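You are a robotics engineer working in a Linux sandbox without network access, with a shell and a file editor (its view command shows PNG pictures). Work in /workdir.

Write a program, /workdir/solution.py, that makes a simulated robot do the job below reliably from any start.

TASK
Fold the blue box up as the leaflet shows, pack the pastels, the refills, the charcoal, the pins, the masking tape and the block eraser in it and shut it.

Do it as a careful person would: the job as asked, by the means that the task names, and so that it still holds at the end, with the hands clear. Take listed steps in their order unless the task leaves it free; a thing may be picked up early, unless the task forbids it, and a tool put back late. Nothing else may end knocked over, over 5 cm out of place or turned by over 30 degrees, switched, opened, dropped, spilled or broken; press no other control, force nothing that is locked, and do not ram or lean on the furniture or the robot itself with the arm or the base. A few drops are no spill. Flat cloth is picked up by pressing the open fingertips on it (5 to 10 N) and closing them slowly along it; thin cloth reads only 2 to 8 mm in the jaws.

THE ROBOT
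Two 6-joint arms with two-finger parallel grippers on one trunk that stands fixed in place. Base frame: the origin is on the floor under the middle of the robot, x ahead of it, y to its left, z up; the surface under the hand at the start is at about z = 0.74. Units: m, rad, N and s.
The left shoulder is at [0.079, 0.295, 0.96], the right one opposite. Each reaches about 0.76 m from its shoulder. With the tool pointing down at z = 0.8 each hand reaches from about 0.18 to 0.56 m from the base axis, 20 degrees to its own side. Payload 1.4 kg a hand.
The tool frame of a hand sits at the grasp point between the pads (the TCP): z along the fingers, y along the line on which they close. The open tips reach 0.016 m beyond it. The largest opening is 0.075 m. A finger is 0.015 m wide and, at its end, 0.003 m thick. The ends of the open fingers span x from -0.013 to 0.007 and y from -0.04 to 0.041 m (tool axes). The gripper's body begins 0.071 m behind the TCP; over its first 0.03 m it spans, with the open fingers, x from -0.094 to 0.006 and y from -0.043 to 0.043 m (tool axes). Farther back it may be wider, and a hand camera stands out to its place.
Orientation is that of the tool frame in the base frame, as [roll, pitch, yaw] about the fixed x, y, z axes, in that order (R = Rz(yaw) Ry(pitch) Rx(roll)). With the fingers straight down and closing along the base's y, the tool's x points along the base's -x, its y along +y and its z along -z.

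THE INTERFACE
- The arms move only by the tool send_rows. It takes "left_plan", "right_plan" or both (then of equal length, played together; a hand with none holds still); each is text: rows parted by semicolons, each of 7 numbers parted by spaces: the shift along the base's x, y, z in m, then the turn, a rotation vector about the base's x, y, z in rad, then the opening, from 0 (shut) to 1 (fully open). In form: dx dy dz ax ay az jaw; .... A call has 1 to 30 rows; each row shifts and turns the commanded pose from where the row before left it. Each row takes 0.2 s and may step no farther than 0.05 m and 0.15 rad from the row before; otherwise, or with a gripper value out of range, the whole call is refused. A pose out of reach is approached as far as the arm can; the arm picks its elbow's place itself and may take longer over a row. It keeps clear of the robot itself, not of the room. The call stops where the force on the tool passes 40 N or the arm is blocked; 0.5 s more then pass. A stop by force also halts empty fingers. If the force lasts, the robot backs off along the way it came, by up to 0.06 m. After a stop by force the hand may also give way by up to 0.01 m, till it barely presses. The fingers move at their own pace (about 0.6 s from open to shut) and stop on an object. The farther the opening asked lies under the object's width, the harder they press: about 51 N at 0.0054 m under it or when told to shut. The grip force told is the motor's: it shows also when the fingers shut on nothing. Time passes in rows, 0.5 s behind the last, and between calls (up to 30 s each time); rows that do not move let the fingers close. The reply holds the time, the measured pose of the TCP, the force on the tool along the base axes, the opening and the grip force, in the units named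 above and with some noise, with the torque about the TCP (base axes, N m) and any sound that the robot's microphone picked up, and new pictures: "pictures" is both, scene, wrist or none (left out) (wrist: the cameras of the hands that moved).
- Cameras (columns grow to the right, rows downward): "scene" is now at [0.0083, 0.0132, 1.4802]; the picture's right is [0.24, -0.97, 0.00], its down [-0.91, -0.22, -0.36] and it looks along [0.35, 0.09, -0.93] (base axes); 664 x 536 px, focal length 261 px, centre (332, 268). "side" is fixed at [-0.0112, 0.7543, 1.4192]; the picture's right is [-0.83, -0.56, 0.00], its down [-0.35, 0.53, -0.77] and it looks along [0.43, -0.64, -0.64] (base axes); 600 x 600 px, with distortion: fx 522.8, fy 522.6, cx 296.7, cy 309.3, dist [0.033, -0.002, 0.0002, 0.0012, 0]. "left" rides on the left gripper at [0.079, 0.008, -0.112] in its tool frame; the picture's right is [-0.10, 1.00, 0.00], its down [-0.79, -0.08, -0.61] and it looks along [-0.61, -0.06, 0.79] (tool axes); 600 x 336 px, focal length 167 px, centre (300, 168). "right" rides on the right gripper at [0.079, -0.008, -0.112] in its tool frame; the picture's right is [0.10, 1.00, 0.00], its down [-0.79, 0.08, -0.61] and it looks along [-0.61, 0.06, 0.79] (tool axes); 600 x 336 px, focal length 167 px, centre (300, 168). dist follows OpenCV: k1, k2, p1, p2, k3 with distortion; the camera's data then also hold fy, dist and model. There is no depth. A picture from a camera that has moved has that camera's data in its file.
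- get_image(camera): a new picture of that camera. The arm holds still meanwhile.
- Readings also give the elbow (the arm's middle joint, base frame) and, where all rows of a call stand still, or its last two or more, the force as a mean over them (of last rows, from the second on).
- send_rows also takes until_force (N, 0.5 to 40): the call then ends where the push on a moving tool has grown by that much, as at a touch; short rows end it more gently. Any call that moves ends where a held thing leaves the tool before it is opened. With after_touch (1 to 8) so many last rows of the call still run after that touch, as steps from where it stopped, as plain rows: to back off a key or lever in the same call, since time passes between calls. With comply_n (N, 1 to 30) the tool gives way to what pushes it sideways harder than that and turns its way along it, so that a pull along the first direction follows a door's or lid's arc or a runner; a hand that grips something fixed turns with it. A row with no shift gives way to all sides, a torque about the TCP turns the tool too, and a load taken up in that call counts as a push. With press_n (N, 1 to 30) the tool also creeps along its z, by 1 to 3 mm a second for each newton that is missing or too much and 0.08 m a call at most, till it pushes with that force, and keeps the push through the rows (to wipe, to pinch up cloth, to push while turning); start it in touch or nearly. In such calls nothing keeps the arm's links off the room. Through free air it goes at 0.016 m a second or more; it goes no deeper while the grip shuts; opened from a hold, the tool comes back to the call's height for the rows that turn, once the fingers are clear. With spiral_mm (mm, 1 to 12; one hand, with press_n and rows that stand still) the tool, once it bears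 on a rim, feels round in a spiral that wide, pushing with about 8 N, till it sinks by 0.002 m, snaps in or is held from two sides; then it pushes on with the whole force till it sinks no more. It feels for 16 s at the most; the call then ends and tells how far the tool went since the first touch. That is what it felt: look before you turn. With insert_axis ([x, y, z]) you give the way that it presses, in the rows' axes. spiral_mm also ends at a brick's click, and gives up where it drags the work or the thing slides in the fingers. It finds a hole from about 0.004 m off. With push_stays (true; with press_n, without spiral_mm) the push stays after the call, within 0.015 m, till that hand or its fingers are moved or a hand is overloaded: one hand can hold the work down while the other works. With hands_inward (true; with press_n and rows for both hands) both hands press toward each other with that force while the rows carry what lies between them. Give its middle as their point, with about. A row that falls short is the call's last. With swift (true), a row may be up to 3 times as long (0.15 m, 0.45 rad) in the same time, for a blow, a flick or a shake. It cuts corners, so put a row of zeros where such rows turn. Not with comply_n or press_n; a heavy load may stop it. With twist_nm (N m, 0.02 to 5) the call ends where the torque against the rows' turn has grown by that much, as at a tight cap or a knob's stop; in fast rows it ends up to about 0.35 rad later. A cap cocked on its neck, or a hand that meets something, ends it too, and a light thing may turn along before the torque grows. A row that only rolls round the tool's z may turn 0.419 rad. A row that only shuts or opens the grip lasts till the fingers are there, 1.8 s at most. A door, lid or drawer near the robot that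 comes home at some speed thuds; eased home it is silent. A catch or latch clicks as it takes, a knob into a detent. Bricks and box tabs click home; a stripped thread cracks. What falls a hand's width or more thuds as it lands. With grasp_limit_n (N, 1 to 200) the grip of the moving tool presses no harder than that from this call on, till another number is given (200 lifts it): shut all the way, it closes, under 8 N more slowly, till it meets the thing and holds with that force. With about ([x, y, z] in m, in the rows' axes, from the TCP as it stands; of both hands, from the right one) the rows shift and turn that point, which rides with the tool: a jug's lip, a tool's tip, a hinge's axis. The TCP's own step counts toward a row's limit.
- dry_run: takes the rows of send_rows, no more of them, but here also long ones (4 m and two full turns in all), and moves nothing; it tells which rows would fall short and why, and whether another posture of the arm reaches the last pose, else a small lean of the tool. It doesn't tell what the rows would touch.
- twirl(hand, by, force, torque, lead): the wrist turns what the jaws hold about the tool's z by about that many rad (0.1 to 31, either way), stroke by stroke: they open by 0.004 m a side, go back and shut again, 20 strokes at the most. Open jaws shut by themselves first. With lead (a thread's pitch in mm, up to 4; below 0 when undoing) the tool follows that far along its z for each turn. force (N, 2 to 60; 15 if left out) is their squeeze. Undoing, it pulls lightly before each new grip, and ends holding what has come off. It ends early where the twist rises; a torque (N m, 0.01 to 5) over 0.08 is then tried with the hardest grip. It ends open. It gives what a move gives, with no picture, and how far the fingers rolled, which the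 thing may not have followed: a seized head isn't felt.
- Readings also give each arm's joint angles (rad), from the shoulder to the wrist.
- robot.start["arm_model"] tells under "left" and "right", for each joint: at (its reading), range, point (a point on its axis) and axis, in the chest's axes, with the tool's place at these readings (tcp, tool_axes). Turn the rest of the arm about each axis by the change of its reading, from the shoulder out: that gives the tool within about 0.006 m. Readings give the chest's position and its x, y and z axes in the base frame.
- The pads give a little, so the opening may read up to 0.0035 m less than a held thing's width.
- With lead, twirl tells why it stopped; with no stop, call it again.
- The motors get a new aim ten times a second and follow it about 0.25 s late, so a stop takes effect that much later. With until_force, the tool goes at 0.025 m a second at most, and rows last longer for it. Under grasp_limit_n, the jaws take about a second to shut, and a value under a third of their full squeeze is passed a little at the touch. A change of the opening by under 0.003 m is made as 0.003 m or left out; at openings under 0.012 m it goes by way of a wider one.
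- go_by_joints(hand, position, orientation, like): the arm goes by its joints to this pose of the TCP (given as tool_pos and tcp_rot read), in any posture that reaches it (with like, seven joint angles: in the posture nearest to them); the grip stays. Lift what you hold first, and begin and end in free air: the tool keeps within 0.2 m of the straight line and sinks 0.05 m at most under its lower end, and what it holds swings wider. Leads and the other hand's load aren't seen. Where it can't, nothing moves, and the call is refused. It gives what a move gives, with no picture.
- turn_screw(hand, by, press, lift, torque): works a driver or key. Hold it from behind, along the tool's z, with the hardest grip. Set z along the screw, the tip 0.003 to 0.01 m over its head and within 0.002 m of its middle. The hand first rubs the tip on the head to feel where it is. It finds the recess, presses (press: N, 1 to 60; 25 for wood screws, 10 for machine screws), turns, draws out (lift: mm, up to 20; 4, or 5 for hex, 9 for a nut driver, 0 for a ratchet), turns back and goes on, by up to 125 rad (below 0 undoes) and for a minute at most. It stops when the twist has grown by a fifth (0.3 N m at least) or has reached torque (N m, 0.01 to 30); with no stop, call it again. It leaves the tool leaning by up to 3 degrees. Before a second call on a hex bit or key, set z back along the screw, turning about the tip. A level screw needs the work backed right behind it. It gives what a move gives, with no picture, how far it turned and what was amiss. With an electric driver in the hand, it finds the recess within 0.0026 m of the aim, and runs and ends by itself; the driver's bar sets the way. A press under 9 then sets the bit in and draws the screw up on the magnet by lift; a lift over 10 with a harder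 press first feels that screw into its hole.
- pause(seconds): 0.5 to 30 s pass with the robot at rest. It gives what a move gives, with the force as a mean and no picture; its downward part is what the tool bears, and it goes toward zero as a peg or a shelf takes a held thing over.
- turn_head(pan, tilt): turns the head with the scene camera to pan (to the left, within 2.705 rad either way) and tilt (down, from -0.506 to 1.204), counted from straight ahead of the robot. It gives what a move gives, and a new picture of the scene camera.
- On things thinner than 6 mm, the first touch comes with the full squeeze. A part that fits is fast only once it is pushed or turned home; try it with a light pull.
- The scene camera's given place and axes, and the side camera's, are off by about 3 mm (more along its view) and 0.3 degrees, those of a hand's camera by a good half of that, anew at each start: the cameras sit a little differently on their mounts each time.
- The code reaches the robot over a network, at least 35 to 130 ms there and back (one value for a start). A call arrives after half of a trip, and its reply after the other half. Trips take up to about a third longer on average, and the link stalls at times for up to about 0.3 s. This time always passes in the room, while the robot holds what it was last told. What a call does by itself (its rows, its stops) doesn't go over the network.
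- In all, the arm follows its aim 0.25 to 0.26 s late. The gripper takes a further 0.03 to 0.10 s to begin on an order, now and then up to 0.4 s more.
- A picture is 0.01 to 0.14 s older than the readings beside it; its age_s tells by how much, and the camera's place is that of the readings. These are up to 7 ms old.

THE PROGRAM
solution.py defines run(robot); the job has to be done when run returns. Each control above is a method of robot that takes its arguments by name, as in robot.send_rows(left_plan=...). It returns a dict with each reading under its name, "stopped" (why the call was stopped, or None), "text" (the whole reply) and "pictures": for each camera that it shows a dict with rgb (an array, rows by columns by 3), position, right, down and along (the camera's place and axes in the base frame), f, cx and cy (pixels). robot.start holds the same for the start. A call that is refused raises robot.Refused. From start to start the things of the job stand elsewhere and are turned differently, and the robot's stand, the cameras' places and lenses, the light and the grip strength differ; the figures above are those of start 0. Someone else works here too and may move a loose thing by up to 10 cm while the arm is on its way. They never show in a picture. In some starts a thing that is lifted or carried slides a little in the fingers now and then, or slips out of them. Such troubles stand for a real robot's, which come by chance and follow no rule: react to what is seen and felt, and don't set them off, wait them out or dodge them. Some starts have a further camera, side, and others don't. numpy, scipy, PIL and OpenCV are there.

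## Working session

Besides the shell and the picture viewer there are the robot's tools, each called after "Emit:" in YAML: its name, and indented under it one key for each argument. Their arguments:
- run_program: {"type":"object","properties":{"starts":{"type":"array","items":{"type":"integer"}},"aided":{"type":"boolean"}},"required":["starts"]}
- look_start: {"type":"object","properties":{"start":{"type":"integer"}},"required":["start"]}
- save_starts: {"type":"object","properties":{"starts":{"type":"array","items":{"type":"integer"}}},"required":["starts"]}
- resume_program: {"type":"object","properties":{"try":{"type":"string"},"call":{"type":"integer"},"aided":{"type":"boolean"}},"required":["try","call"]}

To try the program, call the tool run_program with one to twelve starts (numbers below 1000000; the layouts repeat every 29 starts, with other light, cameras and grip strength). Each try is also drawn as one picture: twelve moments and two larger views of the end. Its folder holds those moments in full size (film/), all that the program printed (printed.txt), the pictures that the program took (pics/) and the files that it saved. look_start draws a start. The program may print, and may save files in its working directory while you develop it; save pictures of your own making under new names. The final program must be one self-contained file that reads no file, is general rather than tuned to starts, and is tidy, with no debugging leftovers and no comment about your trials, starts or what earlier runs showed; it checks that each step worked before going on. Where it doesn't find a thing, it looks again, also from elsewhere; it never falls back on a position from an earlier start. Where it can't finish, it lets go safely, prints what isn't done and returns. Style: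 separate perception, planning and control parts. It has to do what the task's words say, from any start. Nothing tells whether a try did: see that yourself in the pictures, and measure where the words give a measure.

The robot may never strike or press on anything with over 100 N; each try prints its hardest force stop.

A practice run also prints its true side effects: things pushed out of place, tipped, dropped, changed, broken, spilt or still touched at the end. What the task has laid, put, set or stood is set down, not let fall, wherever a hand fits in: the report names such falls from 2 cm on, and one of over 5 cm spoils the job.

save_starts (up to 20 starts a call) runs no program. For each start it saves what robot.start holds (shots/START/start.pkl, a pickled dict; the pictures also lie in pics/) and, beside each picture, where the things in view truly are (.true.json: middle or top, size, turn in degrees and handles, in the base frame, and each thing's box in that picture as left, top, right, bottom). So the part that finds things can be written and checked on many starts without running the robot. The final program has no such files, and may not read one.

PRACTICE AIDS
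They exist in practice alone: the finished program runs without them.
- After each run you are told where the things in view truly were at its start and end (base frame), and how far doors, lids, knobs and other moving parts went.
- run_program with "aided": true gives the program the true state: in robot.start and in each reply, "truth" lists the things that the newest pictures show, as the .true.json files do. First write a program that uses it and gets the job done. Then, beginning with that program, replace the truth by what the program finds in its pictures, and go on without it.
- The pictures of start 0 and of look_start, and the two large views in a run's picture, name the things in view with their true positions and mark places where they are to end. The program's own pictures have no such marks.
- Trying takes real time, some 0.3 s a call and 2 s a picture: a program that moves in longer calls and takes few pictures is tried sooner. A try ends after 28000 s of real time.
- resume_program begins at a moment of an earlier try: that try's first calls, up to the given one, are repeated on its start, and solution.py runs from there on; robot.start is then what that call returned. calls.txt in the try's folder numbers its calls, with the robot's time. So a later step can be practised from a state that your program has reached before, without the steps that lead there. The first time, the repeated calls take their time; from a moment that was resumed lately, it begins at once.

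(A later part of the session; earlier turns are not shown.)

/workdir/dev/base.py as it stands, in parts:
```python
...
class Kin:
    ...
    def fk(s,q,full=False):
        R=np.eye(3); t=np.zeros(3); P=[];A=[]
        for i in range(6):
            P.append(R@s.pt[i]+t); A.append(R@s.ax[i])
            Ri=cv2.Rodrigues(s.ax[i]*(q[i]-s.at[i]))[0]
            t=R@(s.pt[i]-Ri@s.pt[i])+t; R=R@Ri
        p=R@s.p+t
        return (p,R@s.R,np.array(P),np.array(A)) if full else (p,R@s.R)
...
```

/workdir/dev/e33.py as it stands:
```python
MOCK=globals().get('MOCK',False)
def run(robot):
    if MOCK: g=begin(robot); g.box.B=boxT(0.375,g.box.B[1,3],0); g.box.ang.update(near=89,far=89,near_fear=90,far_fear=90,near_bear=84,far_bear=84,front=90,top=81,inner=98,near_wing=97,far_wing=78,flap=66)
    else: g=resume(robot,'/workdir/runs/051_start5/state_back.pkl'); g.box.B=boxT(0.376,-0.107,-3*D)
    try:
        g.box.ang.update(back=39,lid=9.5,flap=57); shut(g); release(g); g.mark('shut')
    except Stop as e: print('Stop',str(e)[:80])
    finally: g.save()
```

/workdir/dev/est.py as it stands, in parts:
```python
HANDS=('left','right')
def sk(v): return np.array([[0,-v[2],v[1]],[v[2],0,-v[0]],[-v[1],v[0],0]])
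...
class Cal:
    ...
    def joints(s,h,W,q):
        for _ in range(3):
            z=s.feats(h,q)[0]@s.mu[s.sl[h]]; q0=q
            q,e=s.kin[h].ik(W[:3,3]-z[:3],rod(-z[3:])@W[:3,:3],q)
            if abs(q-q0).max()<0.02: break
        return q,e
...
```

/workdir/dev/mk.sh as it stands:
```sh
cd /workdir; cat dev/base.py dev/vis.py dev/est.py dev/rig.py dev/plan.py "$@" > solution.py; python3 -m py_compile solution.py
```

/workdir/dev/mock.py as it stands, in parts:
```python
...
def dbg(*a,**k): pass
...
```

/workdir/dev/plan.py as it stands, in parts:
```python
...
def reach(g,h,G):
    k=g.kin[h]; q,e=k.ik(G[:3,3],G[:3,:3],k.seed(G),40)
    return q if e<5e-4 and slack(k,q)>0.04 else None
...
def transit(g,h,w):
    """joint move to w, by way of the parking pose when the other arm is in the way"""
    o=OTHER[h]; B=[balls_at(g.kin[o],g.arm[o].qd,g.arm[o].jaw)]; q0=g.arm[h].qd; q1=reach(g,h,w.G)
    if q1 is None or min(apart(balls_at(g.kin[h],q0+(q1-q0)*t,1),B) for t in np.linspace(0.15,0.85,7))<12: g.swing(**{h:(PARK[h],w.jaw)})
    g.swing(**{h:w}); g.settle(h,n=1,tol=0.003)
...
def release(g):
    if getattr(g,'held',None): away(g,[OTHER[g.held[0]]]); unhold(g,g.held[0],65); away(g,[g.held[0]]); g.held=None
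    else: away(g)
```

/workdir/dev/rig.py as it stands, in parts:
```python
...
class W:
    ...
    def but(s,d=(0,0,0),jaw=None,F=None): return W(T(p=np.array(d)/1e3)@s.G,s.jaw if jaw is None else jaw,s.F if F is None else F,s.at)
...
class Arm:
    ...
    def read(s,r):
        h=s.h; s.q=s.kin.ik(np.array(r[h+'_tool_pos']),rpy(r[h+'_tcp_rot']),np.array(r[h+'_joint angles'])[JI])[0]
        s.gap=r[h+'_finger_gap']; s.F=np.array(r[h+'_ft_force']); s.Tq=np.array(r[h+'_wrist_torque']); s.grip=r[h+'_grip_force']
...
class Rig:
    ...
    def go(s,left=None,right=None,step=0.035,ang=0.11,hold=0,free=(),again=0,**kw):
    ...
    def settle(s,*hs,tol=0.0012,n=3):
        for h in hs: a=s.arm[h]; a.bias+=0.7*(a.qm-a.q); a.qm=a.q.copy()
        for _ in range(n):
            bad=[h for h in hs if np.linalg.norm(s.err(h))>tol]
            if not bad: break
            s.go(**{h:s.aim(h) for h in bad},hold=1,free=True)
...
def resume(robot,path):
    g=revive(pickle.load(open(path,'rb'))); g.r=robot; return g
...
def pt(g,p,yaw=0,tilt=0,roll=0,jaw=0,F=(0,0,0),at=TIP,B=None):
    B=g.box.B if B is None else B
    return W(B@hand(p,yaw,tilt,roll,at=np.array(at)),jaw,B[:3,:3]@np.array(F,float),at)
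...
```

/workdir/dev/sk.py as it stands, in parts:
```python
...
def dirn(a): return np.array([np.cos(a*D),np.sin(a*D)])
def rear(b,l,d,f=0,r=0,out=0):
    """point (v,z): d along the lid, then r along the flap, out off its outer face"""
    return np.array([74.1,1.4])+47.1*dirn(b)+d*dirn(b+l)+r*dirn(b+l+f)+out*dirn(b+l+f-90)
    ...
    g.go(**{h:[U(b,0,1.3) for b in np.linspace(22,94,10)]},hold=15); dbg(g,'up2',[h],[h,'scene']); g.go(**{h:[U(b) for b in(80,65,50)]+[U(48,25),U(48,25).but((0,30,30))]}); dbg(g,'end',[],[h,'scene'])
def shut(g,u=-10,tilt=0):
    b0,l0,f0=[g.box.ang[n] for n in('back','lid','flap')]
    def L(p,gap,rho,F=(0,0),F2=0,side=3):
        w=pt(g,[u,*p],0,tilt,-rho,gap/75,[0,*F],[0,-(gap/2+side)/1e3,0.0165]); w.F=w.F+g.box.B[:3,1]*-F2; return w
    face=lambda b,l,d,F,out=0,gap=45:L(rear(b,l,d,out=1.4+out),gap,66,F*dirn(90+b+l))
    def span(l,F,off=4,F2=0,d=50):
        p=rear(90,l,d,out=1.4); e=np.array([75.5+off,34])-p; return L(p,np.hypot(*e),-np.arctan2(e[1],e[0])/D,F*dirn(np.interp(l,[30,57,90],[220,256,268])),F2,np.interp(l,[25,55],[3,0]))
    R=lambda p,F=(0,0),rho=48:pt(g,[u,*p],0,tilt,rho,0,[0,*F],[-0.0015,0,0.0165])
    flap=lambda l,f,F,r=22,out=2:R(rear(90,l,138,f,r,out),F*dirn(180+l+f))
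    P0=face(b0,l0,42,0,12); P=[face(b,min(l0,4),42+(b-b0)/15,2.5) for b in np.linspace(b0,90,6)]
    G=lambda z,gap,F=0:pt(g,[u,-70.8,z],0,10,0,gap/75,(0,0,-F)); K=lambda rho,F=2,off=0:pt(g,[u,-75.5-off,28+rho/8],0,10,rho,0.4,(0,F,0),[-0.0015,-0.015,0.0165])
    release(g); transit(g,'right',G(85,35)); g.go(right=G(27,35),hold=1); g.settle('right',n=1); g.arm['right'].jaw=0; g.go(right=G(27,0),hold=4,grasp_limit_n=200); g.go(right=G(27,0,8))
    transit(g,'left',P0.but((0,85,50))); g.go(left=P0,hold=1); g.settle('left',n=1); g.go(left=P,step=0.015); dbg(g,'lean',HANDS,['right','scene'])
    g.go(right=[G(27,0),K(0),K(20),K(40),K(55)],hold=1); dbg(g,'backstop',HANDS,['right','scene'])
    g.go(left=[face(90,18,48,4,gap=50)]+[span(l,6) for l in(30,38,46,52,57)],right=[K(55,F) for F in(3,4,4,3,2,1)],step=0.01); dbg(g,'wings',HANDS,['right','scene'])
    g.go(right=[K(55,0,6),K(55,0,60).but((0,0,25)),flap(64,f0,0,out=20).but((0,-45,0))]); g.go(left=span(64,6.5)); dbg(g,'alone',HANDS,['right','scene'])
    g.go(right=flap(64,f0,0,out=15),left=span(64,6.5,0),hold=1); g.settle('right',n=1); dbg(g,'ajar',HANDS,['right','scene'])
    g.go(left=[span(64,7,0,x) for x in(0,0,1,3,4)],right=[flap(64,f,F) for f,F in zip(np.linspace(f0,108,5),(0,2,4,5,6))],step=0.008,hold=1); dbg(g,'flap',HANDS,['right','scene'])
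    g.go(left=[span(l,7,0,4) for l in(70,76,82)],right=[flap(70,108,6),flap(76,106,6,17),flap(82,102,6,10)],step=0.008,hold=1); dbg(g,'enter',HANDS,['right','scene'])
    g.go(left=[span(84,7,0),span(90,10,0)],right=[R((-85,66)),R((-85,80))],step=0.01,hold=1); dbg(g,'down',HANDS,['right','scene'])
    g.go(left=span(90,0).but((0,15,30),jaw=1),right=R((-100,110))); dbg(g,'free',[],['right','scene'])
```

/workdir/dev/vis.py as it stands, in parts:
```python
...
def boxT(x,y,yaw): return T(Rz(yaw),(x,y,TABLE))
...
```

View /workdir/tmp/a.png

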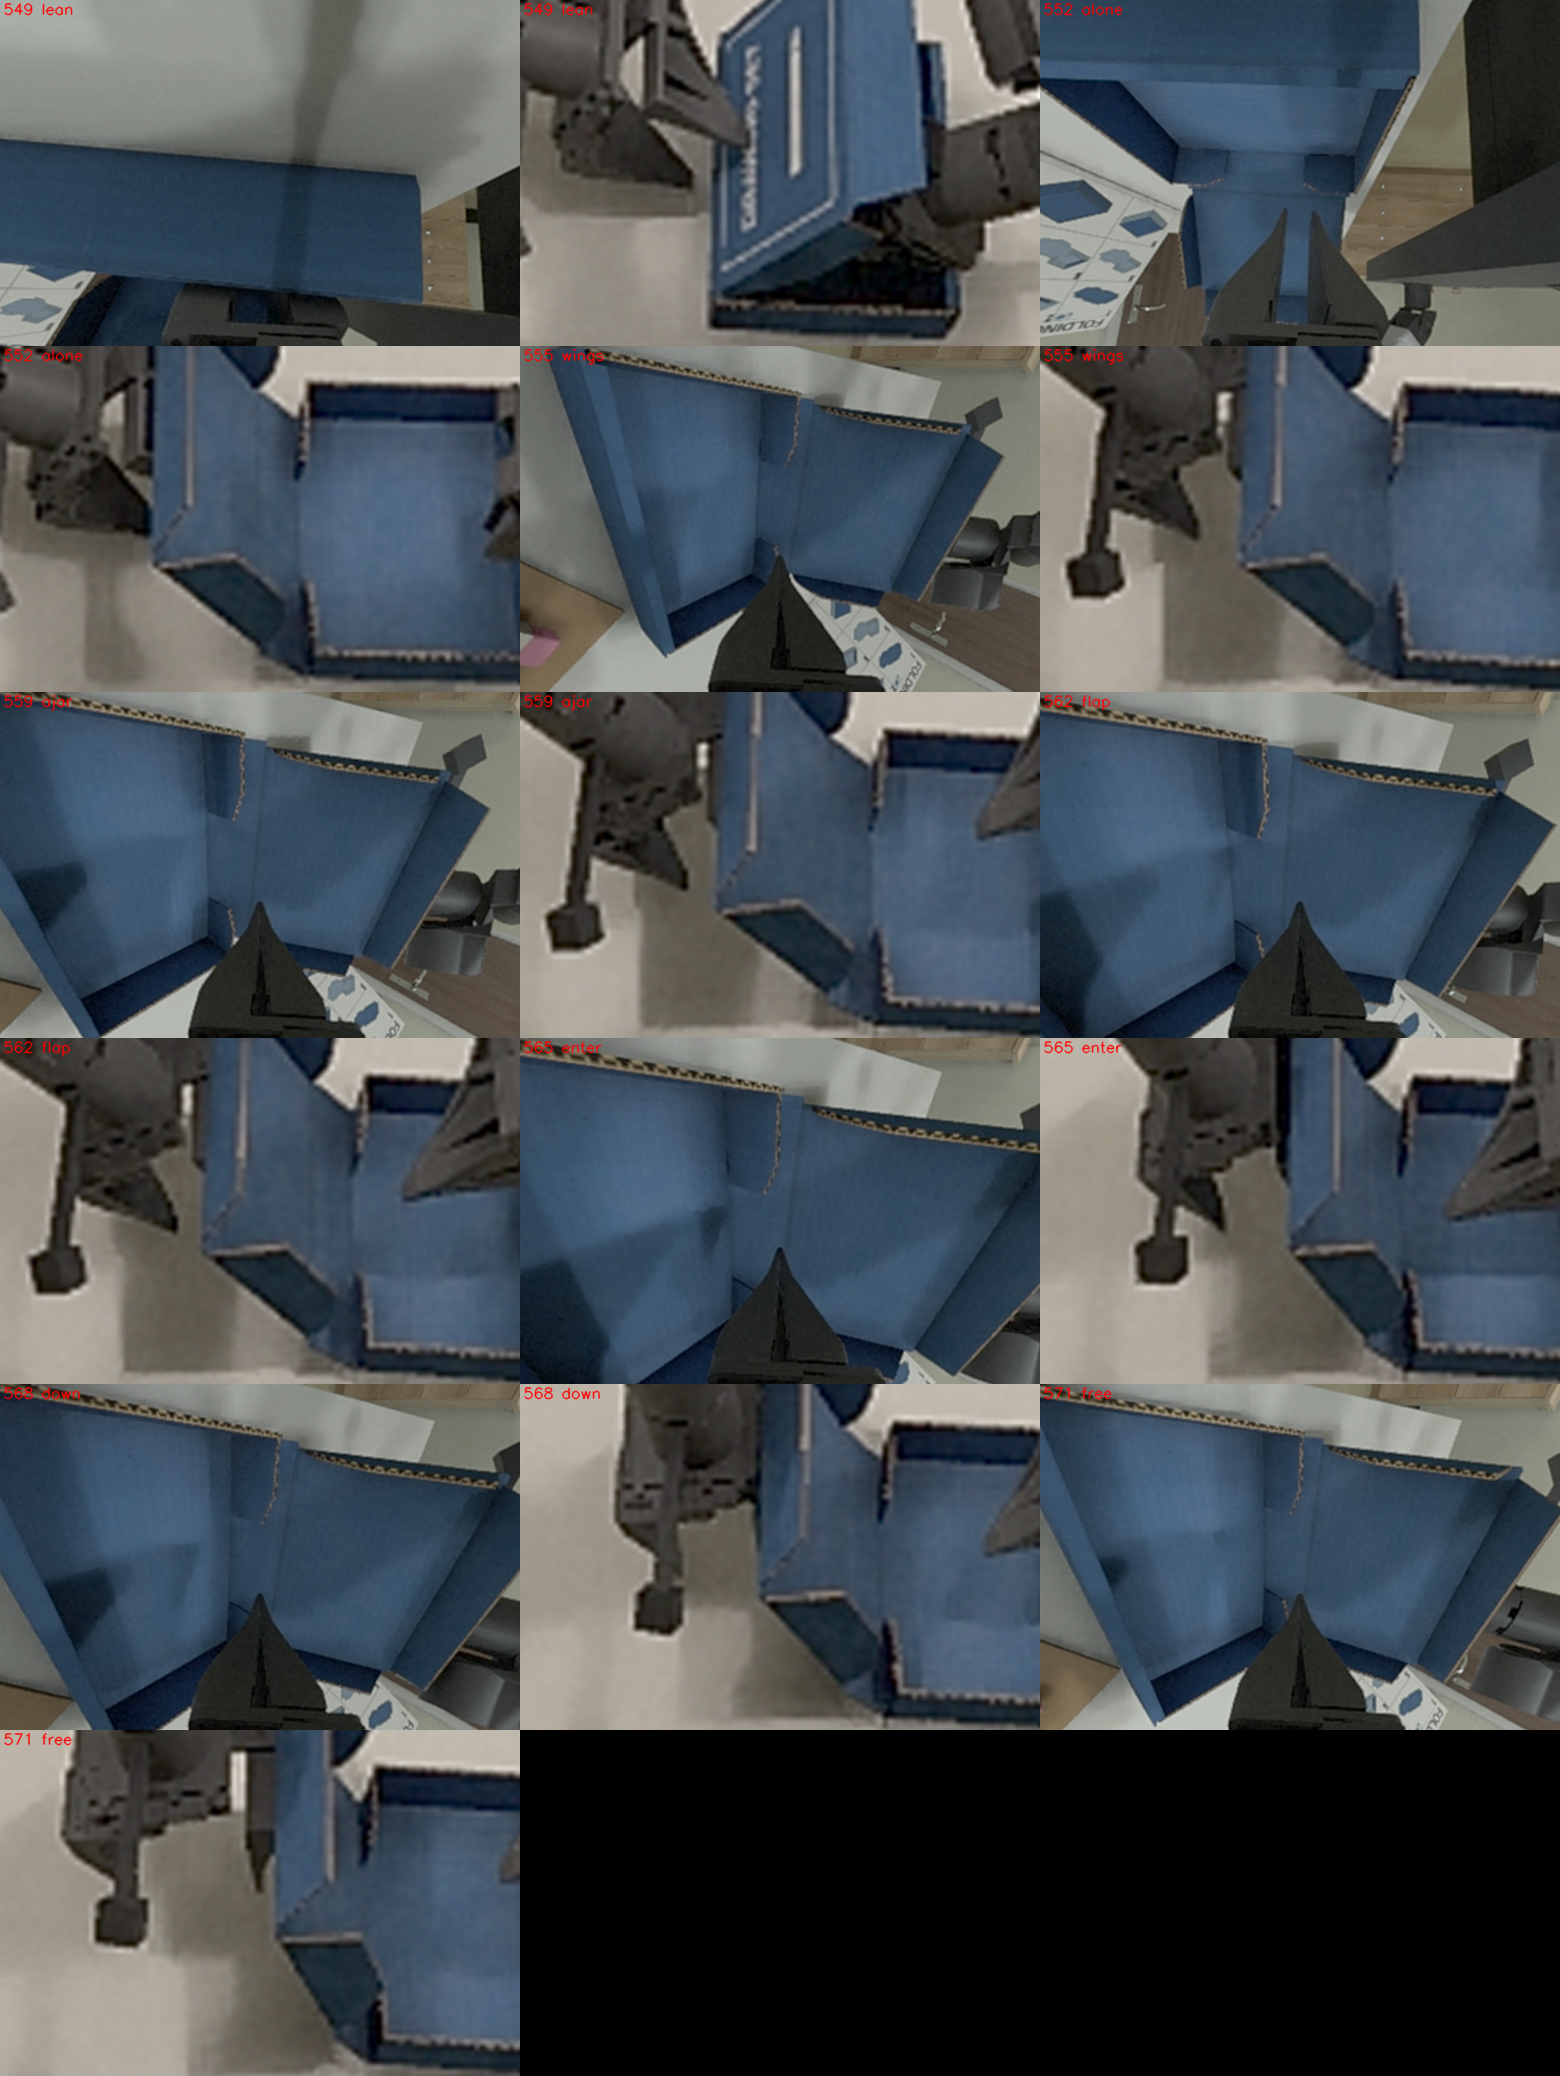

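```bash
cd /workdir; python3 - <<'E'
s=open('dev/sk.py').read()
i=s.index('def shut(')
s=s[:i]+'''def shut(g,u=-5,tilt=0,d=58):
    b0,l0,f0=[g.box.ang[n] for n in('back','lid','flap')]
    def L(b,l,F=0,a=0,off=8,F2=0,out=0):
        p=rear(b,l,d,out=1.4+out); e=np.array([75.5+off,32])-p; rho=min(66,-np.arctan2(e[1],e[0])/D) if b==90 else 66; gap=min(75,np.hypot(*e)) if b==90 else 75
        if b==90 and gap==75: rho=min(66,np.arccos(e[0]/75)/D)
        w=pt(g,[u,*p],0,tilt,-rho,gap/75,[0,*F*dirn(90+b+l+a)],[0,-(gap/2+np.interp(b+l+rho,[170,185],[3,0]))/1e3,0.0165]); w.F=w.F+g.box.B[:3,1]*-F2; return w
    R=lambda p,F=(0,0),rho=52:pt(g,[u,*p],0,tilt,rho,0,[0,*F],[-0.0015,0,0.0165])
    K=lambda F=0,off=0:R((-77-off,39),(F,-0.2*F),58)
    flap=lambda l,f,F,r=26,out=2:R(rear(90,l,138,f,r,out),F*dirn(180+l+f))
    release(g); transit(g,'right',K(0,20).but((0,0,50))); transit(g,'left',L(b0,l0,out=15).but((0,60,40)))
    g.go(right=K(0,5),left=L(b0,l0,out=12),hold=1); g.settle(*HANDS,n=1); g.go(right=K())
    bs=np.linspace(b0,90,6); g.go(left=[L(b,l0+(b-b0)/6,0.5+(b-b0)/25,np.interp(b,[45,90],[35,20])) for b in bs],right=[K((b-b0)/30) for b in bs],step=0.015); dbg(g,'lean',HANDS,['right','scene'])
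    g.go(left=[L(90,l,5,18,12) for l in(26,34)],right=[K(3)]*2,step=0.01); dbg(g,'lid',HANDS,['right','scene'])
    g.go(left=[L(90,l,5,a,o) for l,a,o in((42,18,10),(50,16,7),(57,14,4),(64,14,2))],right=[K(F) for F in(2.5,2,1.5,1)],step=0.01); dbg(g,'wings',HANDS,['right','scene'])
    g.go(right=[K(0,6),K(0,45).but((0,0,10)),flap(64,f0,0,out=18).but((0,-35,-5)),flap(64,f0,0,out=14)],hold=1); g.settle('right',n=1); dbg(g,'ajar',HANDS,['right','scene'])
    g.go(left=[L(90,64,5,14,0,x) for x in(0,0,1,2,3)],right=[flap(64,f,F) for f,F in zip(np.linspace(f0,108,5),(0,1.5,3,4,5))],step=0.008,hold=1); dbg(g,'flap',HANDS,['right','scene'])
    g.go(left=[L(90,l,5,10,0,3) for l in(70,76,81)],right=[flap(70,108,5),flap(76,108,6,19),flap(81,102,6,11)],step=0.008,hold=1); dbg(g,'enter',HANDS,['right','scene'])
    g.go(left=[L(90,84,5,0,0,1),L(90,90,9,0,0)],right=[R((-85,66)),R((-85,80))],step=0.01,hold=1); dbg(g,'down',HANDS,['right','scene'])
    g.go(left=L(90,90).but((0,15,30),jaw=1),right=R((-100,110))); dbg(g,'free',[],['right','scene'])
'''
open('dev/sk.py','w').write(s)
E
python3 dev/mock.py dev/plan.py,dev/sk.py,dev/e33.py 5 4 0 27; bash dev/mk.sh dev/sk.py dev/e33.py
```

```text
5 y-107 t30 shut:234 hull l 0 flap; shut:235 hull l 0 flap; shut:236 hull l 0 lid; shut:238 hull l 1 flap 
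4 y-202 t33 shut:234 hull l 0 flap; shut:235 hull l 0 flap; shut:236 hull l 0 lid; shut:238 hull l 1 flap 
0 y-8 t31 shut:234 hull l 0 flap; shut:235 hull l 0 flap; shut:236 hull l 0 lid; shut:238 hull l 1 flap 
27 y67 t32 shut:234 hull l 0 flap; shut:235 hull l 0 flap; shut:236 hull l 0 lid; shut:238 hull l 1 flap 
```

Emit:
resume_program:
  try: "051_start5"
  call: 537
  aided: true

```text
start 5: the program ran to its end; ended at 826 s after 4 calls; force stops 1, the hardest at 40 N; side effects: none; picture: runs/056_start5/film.png
truly, at the start (base frame, m): blue box middle [0.441, -0.107, 0.741], turned 6.0 degrees; pastels middle [0.598, 0.316, 0.753], turned 93.0 degrees; blue box inside top [0.441, -0.105, 0.743], turned 6.0 degrees; refills middle [0.484, -0.518, 0.753], turned 32.0 degrees; charcoal middle [0.513, 0.318, 0.753], turned 83.0 degrees; pins middle [0.444, -0.443, 0.753], turned 22.0 degrees; masking tape middle [0.428, 0.32, 0.754], turned 92.0 degrees; block eraser middle [0.404, -0.368, 0.753], turned 31.0 degrees; cork pad middle [0.444, -0.443, 0.742], turned 28.0 degrees; felt pad middle [0.513, 0.318, 0.742], turned 89.0 degrees; square button middle [0.58, -0.585, 0.748], turned -90.0 degrees; rocker button middle [0.58, -0.53, 0.748], turned -90.0 degrees; blue box lid flap middle [0.413, 0.17, 0.741], turned to 0.0 degrees (shut 90.0, open 0.0); handset back shell middle [0.553, -0.74, 0.75], turned -90.0 degrees; big round button middle [0.63, -0.585, 0.748], turned -90.0 degrees; square button middle [0.63, -0.53, 0.748], turned -90.0 degrees
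truly, at the end (base frame, m): blue box middle [0.374, -0.109, 0.741], turned -3.0 degrees; pastels middle [0.598, 0.316, 0.753], turned 93.0 degrees; blue box inside top [0.374, -0.107, 0.743], turned -3.0 degrees; refills middle [0.484, -0.518, 0.753], turned 32.0 degrees; charcoal middle [0.513, 0.318, 0.753], turned 83.0 degrees; pins middle [0.444, -0.443, 0.753], turned 22.0 degrees; masking tape middle [0.428, 0.32, 0.754], turned 92.0 degrees; block eraser middle [0.404, -0.368, 0.753], turned 31.0 degrees; blue box wall top middle [0.371, -0.18, 0.789], turned to 81.0 degrees (shut 90.0, open 0.0); blue box front wall middle [0.37, -0.183, 0.765], turned to 89.5 degrees (shut 90.0, open 0.0); blue box inner wall middle [0.371, -0.176, 0.766], turned to 98.1 degrees (shut 90.0, open 0.0); blue box lid middle [0.382, 0.055, 0.815], turned to 0.2 degrees (shut 90.0, open 0.0); blue box left front ear middle [0.303, -0.176, 0.766], turned to 89.6 degrees (shut 90.0, open 0.0); blue box lid flap middle [0.385, 0.107, 0.877], turned to 56.6 degrees (shut 90.0, open 0.0); blue box left lid wing middle [0.292, 0.051, 0.83], turned to 97.2 degrees (shut 90.0, open 0.0); blue box back wall middle [0.379, -0.016, 0.756], turned to 38.9 degrees (shut 90.0, open 0.0)
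truly, parts that move: blue box lid flap turns from 90 (shut) to 0 (open) degrees: 0 at the start, 0 to 56.6 on the way, 56.6 at the end; blue box left front ear turns from 90 (shut) to 0 (open) degrees: 89.6 at the start, 89.6 to 89.6 on the way, 89.6 at the end; blue box wall top turns from 90 (shut) to 0 (open) degrees: 81 at the start, 81 to 81 on the way, 81 at the end; blue box front wall turns from 90 (shut) to 0 (open) degrees: 89.5 at the start, 89.5 to 89.5 on the way, 89.5 at the end; blue box inner wall turns from 90 (shut) to 0 (open) degrees: 98.1 at the start, 98.1 to 98.1 on the way, 98.1 at the end; blue box left side turns from 90 (shut) to 0 (open) degrees: 88.7 at the start, 88.7 to 88.7 on the way, 88.7 at the end; blue box right side turns from 90 (shut) to 0 (open) degrees: 89.7 at the start, 89.7 to 89.7 on the way, 89.7 at the end; blue box left back ear turns from 90 (shut) to 0 (open) degrees: 84.3 at the start, 84.3 to 84.3 on the way, 84.3 at the end
   STOP 541 stopped in row 4 (left hand): the force on the tool passed its limit at 40 N (the readings []
Stop stopped in row 4 (left hand): the force on the tool passed its limit at 40 N (th
```

```bash
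cd /workdir; tail -5 runs/056_start5/calls.txt | cut -c1-700; ls runs/056_start5 runs/056_start5/film
```

```text
537 816.7 s send_rows
538 817.9 s send_rows
539 821.3 s send_rows
540 825.0 s send_rows
541 826.4 s send_rows
runs/056_start5:
calls.txt
film
film.png
log.pkl
printed.txt
solution.py

runs/056_start5/film:
00_812s.png
01_812s.png
02_812s.png
03_812s.png
04_812s.png
05_812s.png
06_826s.png
07_826s.png
08_826s.png
09_826s.png
10_826s.png
11_826s.png
```

View /workdir/runs/056_start5/film/11_826s.png

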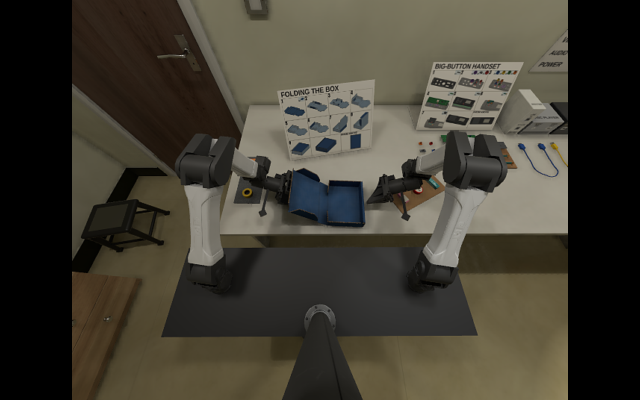

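```bash
cd /workdir; cat > tmp/t.py <<'E'
exec(open('/workdir/dev/off.py').read()); exec(open('/workdir/dev/plan.py').read()); exec(open('/workdir/dev/sk.py').read())
g=resume(None,'/workdir/runs/051_start5/state_back.pkl'); g.box.B=boxT(0.376,-0.107,-3*D)
p=rear(39,9.5,58,out=16.4); w=pt(g,[-5,*p],0,0,-66,1,[0,0,0],[0,-0.0405,0.0165]).but((0,60,40))
q1=reach(g,'left',w.G); q0=g.arm['left'].qd; print(q0,q1, g.arm['left'].q)
for t in np.linspace(0,1,9): print(np.round(g.kin['left'].fk(q0+(q1-q0)*t)[0]*1e3))
print(g.cal.joints('left',w.G,g.kin['left'].seed(w.G)))
E
python3 tmp/t.py
```

```text
[-0.5598  0.0552  1.6942  1.4223  1.554  -0.5876] [ 0.0126  0.8081  1.8414  0.5809  0.4205 -0.0972] [-0.5593  0.058   1.6876  1.4283  1.5567 -0.5908]
[ 254.  447. 1000.]
[295. 420. 968.]
[331. 387. 938.]
[359. 349. 911.]
[379. 307. 886.]
[392. 265. 864.]
[396. 223. 844.]
[392. 182. 827.]
[381. 146. 813.]
(array([ 0.0112,  0.8316,  1.8033,  0.6296,  0.3962, -0.1292]), np.float64(5.101973992502181e-07))
```

```bash
cd /workdir; python3 - <<'E'
s=open('dev/sk.py').read()
s=s.replace("gap=min(75,np.hypot(*e)) if b==90 else 75","gap=min(75,np.hypot(*e) if b==90 else (p[1]-38)/0.92)")
open('dev/sk.py','w').write(s)
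E
TR=left python3 dev/mock.py dev/plan.py,dev/sk.py,dev/e33.py 5 2>&1 | head -0; V=1 TR=left python3 dev/mock.py dev/plan.py,dev/sk.py,dev/e33.py 5 | awk 'NR%4==0' | tail -22; bash dev/mk.sh dev/sk.py dev/e33.py
```

```text
transit:46 [-49. 509. 184. -49. 482. 190.]
transit:46 [ 11. 399. 123.  10. 376. 138.]
transit:46 [ 14. 284.  86.  13. 268. 108.]
shut:233 [ -5. 193.  49.  -5. 181.  76.]
shut:234 [ -5. 151.  36.  -5. 127.  89.]
shut:234 [ -5. 118.  36.  -5.  89. 102.]
shut:235 [ -5.  88.  35.  -5.  51. 100.]
shut:236 [-5. 83. 33. -5. 31. 87.]
shut:238 [-5. 76. 32. -5. 23. 75.]
shut:238 [-5. 76. 32. -5. 23. 75.]
shut:239 [-5. 76. 32. -5. 17. 59.]
shut:240 [-5. 76. 32. -5. 16. 53.]
away:50 [ 16. 140.  76.  15.  67.  94.]
away:50 [ 51. 304. 133.  51. 230. 145.]
away:50 [ 17. 454. 184.  17. 379. 189.]
away:50 [-70. 562. 226. -70. 487. 227.]
```

Emit:
resume_program:
  try: "051_start5"
  call: 537
  aided: true

```text
start 5: the program ran to its end; ended at 849 s after 32 calls; force stops 0; side effects: none; picture: runs/057_start5/film.png
truly, at the start (base frame, m): blue box middle [0.441, -0.107, 0.741], turned 6.0 degrees; pastels middle [0.598, 0.316, 0.753], turned 93.0 degrees; blue box inside top [0.441, -0.105, 0.743], turned 6.0 degrees; refills middle [0.484, -0.518, 0.753], turned 32.0 degrees; charcoal middle [0.513, 0.318, 0.753], turned 83.0 degrees; pins middle [0.444, -0.443, 0.753], turned 22.0 degrees; masking tape middle [0.428, 0.32, 0.754], turned 92.0 degrees; block eraser middle [0.404, -0.368, 0.753], turned 31.0 degrees; cork pad middle [0.444, -0.443, 0.742], turned 28.0 degrees; felt pad middle [0.513, 0.318, 0.742], turned 89.0 degrees; square button middle [0.58, -0.585, 0.748], turned -90.0 degrees; rocker button middle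 [0.58, -0.53, 0.748], turned -90.0 degrees; blue box lid flap middle [0.413, 0.17, 0.741], turned to 0.0 degrees (shut 90.0, open 0.0); handset back shell middle [0.553, -0.74, 0.75], turned -90.0 degrees; big round button middle [0.63, -0.585, 0.748], turned -90.0 degrees; square button middle [0.63, -0.53, 0.748], turned -90.0 degrees
truly, at the end (base frame, m): blue box middle [0.364, -0.221, 0.741], turned -3.0 degrees; pastels middle [0.598, 0.316, 0.753], turned 93.0 degrees; blue box inside top [0.364, -0.22, 0.743], turned -3.0 degrees; refills middle [0.484, -0.518, 0.753], turned 32.0 degrees; charcoal middle [0.513, 0.318, 0.753], turned 83.0 degrees; pins middle [0.444, -0.443, 0.753], turned 22.0 degrees; masking tape middle [0.428, 0.32, 0.754], turned 92.0 degrees; block eraser middle [0.404, -0.368, 0.753], turned 31.0 degrees; blue box wall top middle [0.359, -0.292, 0.789], turned to 80.8 degrees (shut 90.0, open 0.0); blue box left front ear middle [0.292, -0.288, 0.766], turned to 89.6 degrees (shut 90.0, open 0.0); blue box front wall middle [0.359, -0.296, 0.765], turned to 89.5 degrees (shut 90.0, open 0.0); blue box inner wall middle [0.36, -0.289, 0.766], turned to 98.2 degrees (shut 90.0, open 0.0); cork pad middle [0.444, -0.443, 0.742], turned 28.0 degrees; blue box left side middle [0.267, -0.216, 0.765], turned to 88.7 degrees (shut 90.0, open 0.0); blue box left back ear middle [0.297, -0.144, 0.766], turned to 84.9 degrees (shut 90.0, open 0.0); felt pad middle [0.513, 0.318, 0.742], turned 89.0 degrees
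truly, parts that move: blue box lid flap turns from 90 (shut) to 0 (open) degrees: 0 at the start, 0 to 56.6 on the way, 56.6 at the end; blue box left front ear turns from 90 (shut) to 0 (open) degrees: 89.6 at the start, 89.6 to 90.8 on the way, 89.6 at the end; blue box wall top turns from 90 (shut) to 0 (open) degrees: 81 at the start, 80.8 to 81 on the way, 80.8 at the end; blue box front wall turns from 90 (shut) to 0 (open) degrees: 89.5 at the start, 89.5 to 90.5 on the way, 89.5 at the end; blue box inner wall turns from 90 (shut) to 0 (open) degrees: 98.1 at the start, 98.1 to 98.2 on the way, 98.2 at the end; blue box left side turns from 90 (shut) to 0 (open) degrees: 88.7 at the start, 88.7 to 88.7 on the way, 88.7 at the end; blue box right side turns from 90 (shut) to 0 (open) degrees: 89.7 at the start, 89.7 to 89.7 on the way, 89.7 at the end; blue box left back ear turns from 90 (shut) to 0 (open) degrees: 84.3 at the start, 84.3 to 115.2 on the way, 84.9 at the end
#546 lean |l -1,91,30.9 -2,60,97.7 F1,4,4 g73.4/0 |r -4,-76,39.2 F4,-4,-5 g0.0/36 |box 374,-101,769 y-3 t21 wall_top=81 back_wall=90 front_wall=90 inner_wall=98 left_front_ear=90 right_back_ear=90 left_back_ear=90 lid=1
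#549 lid |l -0,86,45.0 -1,45,105.8 F-1,12,6 g73.4/0 |r -4,-81,34.5 F-3,-7,0 g0.0/37 |box 374,-108,772 y-3 t24 front_wall=90 left_front_ear=91 left_back_ear=95 right_back_ear=95
#552 wings |l -8,109,15.8 -7,50,51.1 F-6,16,4 g69.2/0 |r -2,-93,22.4 F2,-14,0 g0.0/37 |box 371,-129,741 y-1 t0 back_wall=92 left_back_ear=113 right_back_ear=113
#556 ajar |l -2,93,18.9 -3,34,57.4 F-4,4,2 g70.3/0 |r -4,-80,105.8 F2,-2,-0 g0.0/37 |box 364,-220,741 y-4 t0 back_wall=55 left_lid_wing=97 lid_flap=57 left_back_ear=86 right_lid_wing=88
#559 flap |l -5,80,22.2 -4,26,62.7 F3,-1,-1 g67.2/0 |r -9,-47,90.1 F-2,-0,0 g0.0/37 |box 364,-220,742 y-4 t0 back_wall=56 right_back_ear=87 left_side=89
#562 enter |l -2,77,26.4 -2,19,52.2 F-7,6,1 g64.1/0 |r -8,-52,69.8 F-2,2,3 g0.0/38 |box 364,-221,741 y-3 t0 lid=2 back_wall=62
#565 down |l 0,92,20.7 0,32,33.4 F-7,6,1 g61.0/0 |r -6,-84,81.5 F1,-0,-3 g0.0/37 |box 364,-221,741 y-3 t0 back_wall=60 front_wall=90
#568 free |box 363,-222,746 y-3 t4 
MARK shut call 569 t 849
```

```bash
cd /workdir; F=1 W=0.16 C=0,20,70 python3 dev/view.py 057 3 480 scene,right lean lid wings; cp tmp/a.png tmp/b.png; python3 - <<'E'
import pickle
L=pickle.load(open('/workdir/runs/057_start5/log.pkl','rb'))
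for r in L[:3]:
    print(r['tag'],{k[9:]:(t.get('now'),t['centre']) for k,t in r['truth'].items() if k.startswith('blue')})
E
```

```text
/workdir/runs/057_start5 6Traceback (most recent call last):
  File "<stdin>", line 4, in <module>
KeyError: 'centre'
```

View /workdir/tmp/b.png

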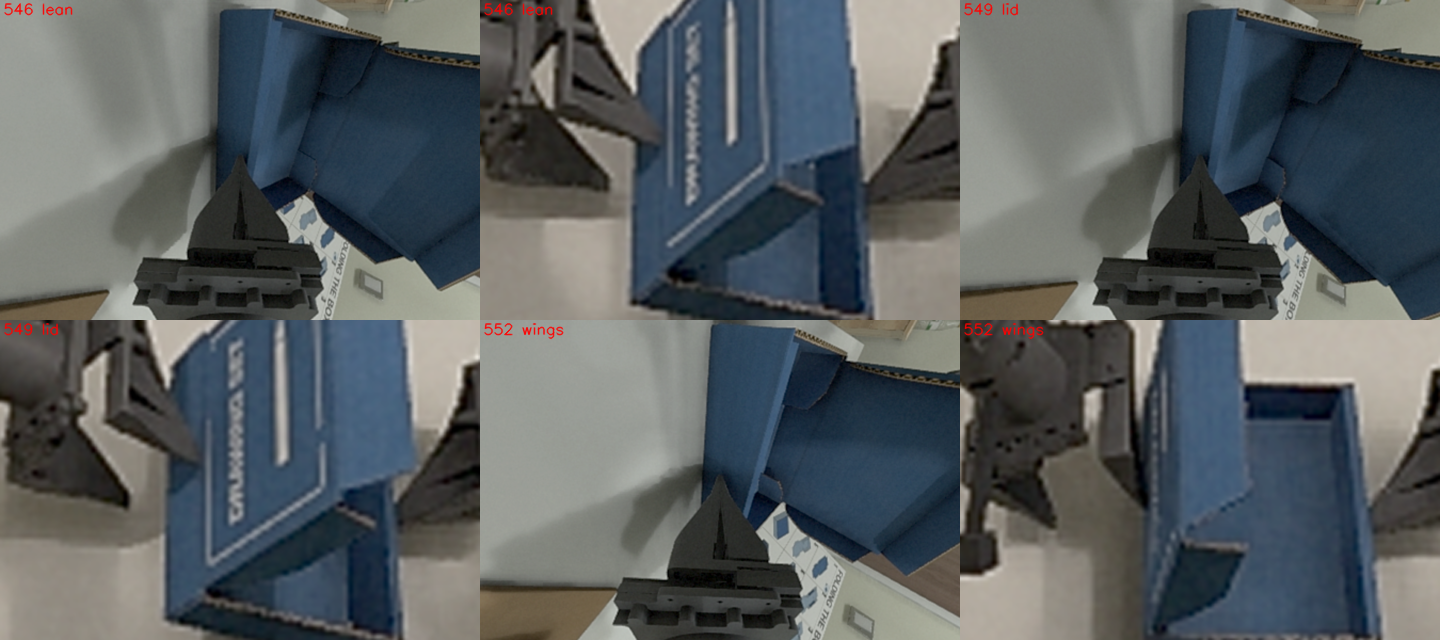

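```bash
cd /workdir; python3 - <<'E'
s=open('dev/sk.py').read()
i=s.index('def shut(')
s=s[:i]+'''def shut(g,u=-5,tilt=0):
    b0,l0,f0=[g.box.ang[n] for n in('back','lid','flap')]
    def L(b,l,F=0,a=0,off=12,F2=0,out=0):
        p=rear(b,l,np.interp(l,[30,60],[48,56]),out=1.4+out); e=np.array([75.5+off,32])-p; rho=min(66,-np.arctan2(e[1],e[0])/D) if b==90 else 66; gap=min(75,np.hypot(*e) if b==90 else (p[1]-36)/0.92)
        if b==90 and gap==75: rho=min(66,np.arccos(e[0]/75)/D)
        w=pt(g,[u,*p],0,tilt,-rho,gap/75,[0,*F*dirn(90+b+l+a)],[0,-(gap/2+np.interp(b+l+rho,[170,185],[3,0]))/1e3,0.0165]); w.F=w.F+g.box.B[:3,1]*-F2; return w
    R=lambda p,F=(0,0),rho=52:pt(g,[u,*p],0,tilt,rho,0,[0,*F],[-0.0015,0,0.0165])
    G=lambda z,gap,F=(0,0):pt(g,[u,-70.8,z],0,tilt,0,gap/75,(0,*F)); K=lambda rho,F=2,off=0:pt(g,[u,-75.5-off,30+rho/7],0,tilt,rho,0.4,(0,F,0),[-0.0015,-0.015,0.0165])
    flap=lambda l,f,F,r=26,out=2:R(rear(90,l,138,f,r,out),F*dirn(180+l+f))
    release(g); transit(g,'right',G(85,35)); g.go(right=G(27,35),hold=1); g.settle('right',n=1); g.arm['right'].jaw=0; g.go(right=G(27,0),hold=4,grasp_limit_n=200); g.go(right=G(27,0,(0,-8)))
    transit(g,'left',L(b0,l0,out=15).but((0,60,40))); g.go(left=L(b0,l0,out=12),hold=1); g.settle('left',n=1)
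    bs=np.linspace(b0,90,6); g.go(left=[L(b,l0,(b-b0)/20) for b in bs]+[L(90,l,F) for l,F in((12,4),(22,6),(30,6.5))],right=[G(27,0,(F,-8)) for F in(0,0,0,1,1,2,3,4,4)],step=0.015); dbg(g,'lean',HANDS,['right','scene'])
    g.go(right=[G(27,0,(4,0)),K(10,4),K(25,4),K(40,4),K(55,4)],left=[L(90,l,6.5) for l in(30,30,33,36,38)],hold=1); dbg(g,'backstop',HANDS,['right','scene'])
    g.go(left=[L(90,l,F,a,o) for l,F,a,o in((45,6.5,3,10),(52,6,6,7),(60,5.5,8,4),(68,5,10,2))],right=[K(55,F) for F in(3,2,1.5,1)],step=0.01); dbg(g,'wings',HANDS,['right','scene'])
    g.go(right=[K(55,0,6),K(55,0,55).but((0,0,5)),flap(68,f0,0,out=18).but((0,-35,-5)),flap(68,f0,0,out=14)],hold=1); g.settle('right',n=1); dbg(g,'ajar',HANDS,['right','scene'])
    g.go(left=[L(90,68,5,10,0,x) for x in(0,0,1,2,3)],right=[flap(68,f,F) for f,F in zip(np.linspace(f0,108,5),(0,1.5,3,4,5))],step=0.008,hold=1); dbg(g,'flap',HANDS,['right','scene'])
    g.go(left=[L(90,l,5,10,0,3) for l in(72,76,81)],right=[flap(72,108,5),flap(76,108,6,19),flap(81,102,6,11)],step=0.008,hold=1); dbg(g,'enter',HANDS,['right','scene'])
    g.go(left=[L(90,84,5,0,0,1),L(90,90,9,0,0)],right=[R((-85,66)),R((-85,80))],step=0.01,hold=1); dbg(g,'down',HANDS,['right','scene'])
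    g.go(left=L(90,90).but((0,15,30),jaw=1),right=R((-100,110))); dbg(g,'free',[],['right','scene'])
'''
open('dev/sk.py','w').write(s)
s=open('dev/e33.py').read().replace('lid=9.5','lid=0')
open('dev/e33.py','w').write(s)
E
python3 dev/mock.py dev/plan.py,dev/sk.py,dev/e33.py 5 4 0 27; bash dev/mk.sh dev/sk.py dev/e33.py
```

```text
5 y-107 t35 shut:233 hull l 5 flap; shut:234 hull l 0 flap; shut:235 hull l 0 lid; shut:236 hull l 4 far_wing 
4 y-202 t38 shut:233 hull l 5 lid; shut:234 hull l 0 flap; shut:235 hull l 0 lid; shut:236 hull l 4 far_wing 
0 y-8 t36 shut:233 hull l 5 lid; shut:234 hull l 0 flap; shut:235 hull l 0 lid; shut:236 hull l 4 far_wing 
27 y67 t37 shut:233 hull l 5 lid; shut:234 hull l 0 flap; shut:235 hull l 0 lid; shut:236 hull l 4 far_wing 
```

Emit:
resume_program:
  try: "051_start5"
  call: 537
  aided: true

```text
start 5: the program ran to its end; ended at 858 s after 37 calls; force stops 0; side effects: none; picture: runs/058_start5/film.png
truly, at the start (base frame, m): blue box middle [0.441, -0.107, 0.741], turned 6.0 degrees; pastels middle [0.598, 0.316, 0.753], turned 93.0 degrees; blue box inside top [0.441, -0.105, 0.743], turned 6.0 degrees; refills middle [0.484, -0.518, 0.753], turned 32.0 degrees; charcoal middle [0.513, 0.318, 0.753], turned 83.0 degrees; pins middle [0.444, -0.443, 0.753], turned 22.0 degrees; masking tape middle [0.428, 0.32, 0.754], turned 92.0 degrees; block eraser middle [0.404, -0.368, 0.753], turned 31.0 degrees; cork pad middle [0.444, -0.443, 0.742], turned 28.0 degrees; felt pad middle [0.513, 0.318, 0.742], turned 89.0 degrees; square button middle [0.58, -0.585, 0.748], turned -90.0 degrees; rocker button middle [0.58, -0.53, 0.748], turned -90.0 degrees; blue box lid flap middle [0.413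, 0.17, 0.741], turned to 0.0 degrees (shut 90.0, open 0.0); handset back shell middle [0.553, -0.74, 0.75], turned -90.0 degrees; big round button middle [0.63, -0.585, 0.748], turned -90.0 degrees; square button middle [0.63, -0.53, 0.748], turned -90.0 degrees
truly, at the end (base frame, m): blue box middle [0.375, -0.116, 0.741], turned -3.0 degrees; pastels middle [0.598, 0.316, 0.753], turned 93.0 degrees; blue box inside top [0.375, -0.114, 0.743], turned -3.0 degrees; refills middle [0.484, -0.518, 0.753], turned 32.0 degrees; charcoal middle [0.513, 0.318, 0.753], turned 83.0 degrees; pins middle [0.444, -0.443, 0.753], turned 22.0 degrees; masking tape middle [0.428, 0.32, 0.754], turned 92.0 degrees; block eraser middle [0.404, -0.368, 0.753], turned 31.0 degrees; cork pad middle [0.444, -0.443, 0.742], turned 28.0 degrees; blue box wall top middle [0.37, -0.187, 0.789], turned to 79.8 degrees (shut 90.0, open 0.0); blue box left front ear middle [0.303, -0.183, 0.766], turned to 89.6 degrees (shut 90.0, open 0.0); blue box front wall middle [0.37, -0.19, 0.765], turned to 89.5 degrees (shut 90.0, open 0.0); blue box inner wall middle [0.371, -0.183, 0.767], turned to 99.2 degrees (shut 90.0, open 0.0); felt pad middle [0.513, 0.318, 0.742], turned 89.0 degrees; blue box left side middle [0.278, -0.11, 0.765], turned to 88.9 degrees (shut 90.0, open 0.0); rocker button middle [0.58, -0.53, 0.748], turned -90.0 degrees
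truly, parts that move: blue box lid flap turns from 90 (shut) to 0 (open) degrees: 0 at the start, 0 to 84 on the way, 50.5 at the end; blue box left front ear turns from 90 (shut) to 0 (open) degrees: 89.6 at the start, 89.6 to 89.6 on the way, 89.6 at the end; blue box wall top turns from 90 (shut) to 0 (open) degrees: 81 at the start, 79.8 to 81 on the way, 79.8 at the end; blue box front wall turns from 90 (shut) to 0 (open) degrees: 89.5 at the start, 89.5 to 90 on the way, 89.5 at the end; blue box inner wall turns from 90 (shut) to 0 (open) degrees: 98.1 at the start, 98.1 to 99.8 on the way, 99.2 at the end; blue box left side turns from 90 (shut) to 0 (open) degrees: 88.7 at the start, 88.7 to 88.9 on the way, 88.9 at the end; blue box right side turns from 90 (shut) to 0 (open) degrees: 89.7 at the start, 89.7 to 89.7 on the way, 89.7 at the end; blue box left back ear turns from 90 (shut) to 0 (open) degrees: 84.3 at the start, 84.3 to 90.1 on the way, 89 at the end
#551 lean |l -5,86,30.1 -5,49,89.6 F1,2,-1 g70.3/0 |r -7,-64,27.0 -7,-72,26.9 F-5,-6,6 g8.7/56 |box 372,-108,742 y-4 t0 wall_top=81 inner_wall=100 front_wall=90 back_wall=91 lid=31 left_front_ear=90 left_back_ear=90 right_back_ear=90
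#554 backstop |l -5,86,30.0 -5,43,85.6 F-0,3,0 g70.3/0 |r -7,-57,62.7 -7,-75,37.9 F-5,0,2 g30.2/1 |box 373,-110,741 y-3 t0 lid=37
#557 wings |l -3,81,31.3 -4,26,69.2 F-4,7,9 g67.2/0 |r -6,-61,61.4 -6,-78,37.0 F1,-3,-0 g29.7/0 |box 374,-113,741 y-3 t0 wall_top=80 lid_flap=58 lid=62
#561 ajar |l -2,80,28.9 -3,24,66.3 F-3,2,5 g67.2/1 |r -5,-83,95.7 F-4,0,2 g0.0/43 |box 374,-113,741 y-3 t0 lid_flap=53 lid=67
#564 flap |l -5,79,27.4 -5,24,65.5 F5,0,2 g66.9/0 |r -7,-57,75.8 F-0,-8,4 g0.0/43 |box 374,-106,741 y-3 t0 lid_flap=83 back_wall=87 lid=76
#567 enter |l -7,82,36.0 -7,24,62.0 F-3,15,16 g63.6/0 |r -7,-55,75.4 F-3,-7,10 g0.0/43 |box 373,-105,741 y-3 t0 lid_flap=82 back_wall=86 lid=78
#570 down |l -6,74,31.8 -6,16,50.0 F-5,3,10 g61.0/1 |r -6,-86,80.1 F1,1,-3 g0.0/44 |box 372,-112,741 y-3 t0 back_wall=90 lid_flap=38 lid=85
#573 free |box 372,-116,741 y-3 t0 lid=64 lid_flap=50 back_wall=82 left_back_ear=89 right_back_ear=89
MARK shut call 574 t 858
```

```bash
cd /workdir; python3 - <<'E'
s=open('dev/sk.py').read()
i=s.index("    g.go(left=[L(90,l,F,a,o) for l,F,a,o in((45,6.5,3,10)")
s=s[:i]+'''    g.go(left=[L(90,l,F,a,o) for l,F,a,o in((45,6.5,3,10),(52,6,6,7),(60,5,8,4),(67,4,10,1))],right=[K(55,F) for F in(3,2,1.5,1)],step=0.01,hold=1); g.settle(*HANDS,n=2); dbg(g,'wings',HANDS,['right','scene'])
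    U=lambda p,gap,F=0:pt(g,[u,*p],0,tilt,66,gap/75,[0,F,0],[-0.0015,(gap/2+2)/1e3,0.0165])
    g.go(right=[K(55,0,6),K(55,0,45),U((-105,86),50),U((-92,86),50)],hold=1); g.settle('right',n=1); dbg(g,'ajar',HANDS,['right','scene'])
    g.go(left=[L(90,67,F,10,0,x) for F,x in((4,0),(3,1),(3,3),(3.5,6))],right=[U(p,gap,F) for p,gap,F in(((-80,85),50,0),((-72,83),50,1.5),((-64,80),48,3.5),((-55,78),46,8))],step=0.008,hold=1); dbg(g,'flap',HANDS,['right','scene'])
    g.go(left=[L(90,l,F,10,0,6) for l,F in((72,4.5),(77,5),(81,5))],right=[U(p,gap,8) for p,gap in(((-58,71),38),((-61,64),31),((-63,60),26))],step=0.008,hold=1); dbg(g,'enter',HANDS,['right','scene'])
    g.go(left=[L(90,82,5,0,0,1),L(90,90,9,0,0)],right=[U((-80,60),26),U((-95,70),26)],step=0.01,hold=1); dbg(g,'down',HANDS,['right','scene'])
    g.go(left=L(90,90).but((0,15,30),jaw=1),right=R((-100,110))); dbg(g,'free',[],['right','scene'])
'''
open('dev/sk.py','w').write(s)
E
python3 dev/mock.py dev/plan.py,dev/sk.py,dev/e33.py 5 4 0 27; bash dev/mk.sh dev/sk.py dev/e33.py
```

```text
5 y-107 t35 shut:233 hull l 5 flap; shut:234 hull l 0 flap; shut:235 hull l 0 lid; shut:236 hull l 4 far_wing 
4 y-202 t38 shut:233 hull l 5 lid; shut:234 hull l 0 flap; shut:235 hull l 0 lid; shut:236 hull l 4 far_wing 
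0 y-8 t36 shut:233 hull l 5 lid; shut:234 hull l 0 flap; shut:235 hull l 0 lid; shut:236 hull l 4 far_wing 
27 y67 t37 shut:233 hull l 5 lid; shut:234 hull l 0 flap; shut:235 hull l 0 lid; shut:236 hull l 4 far_wing 
```

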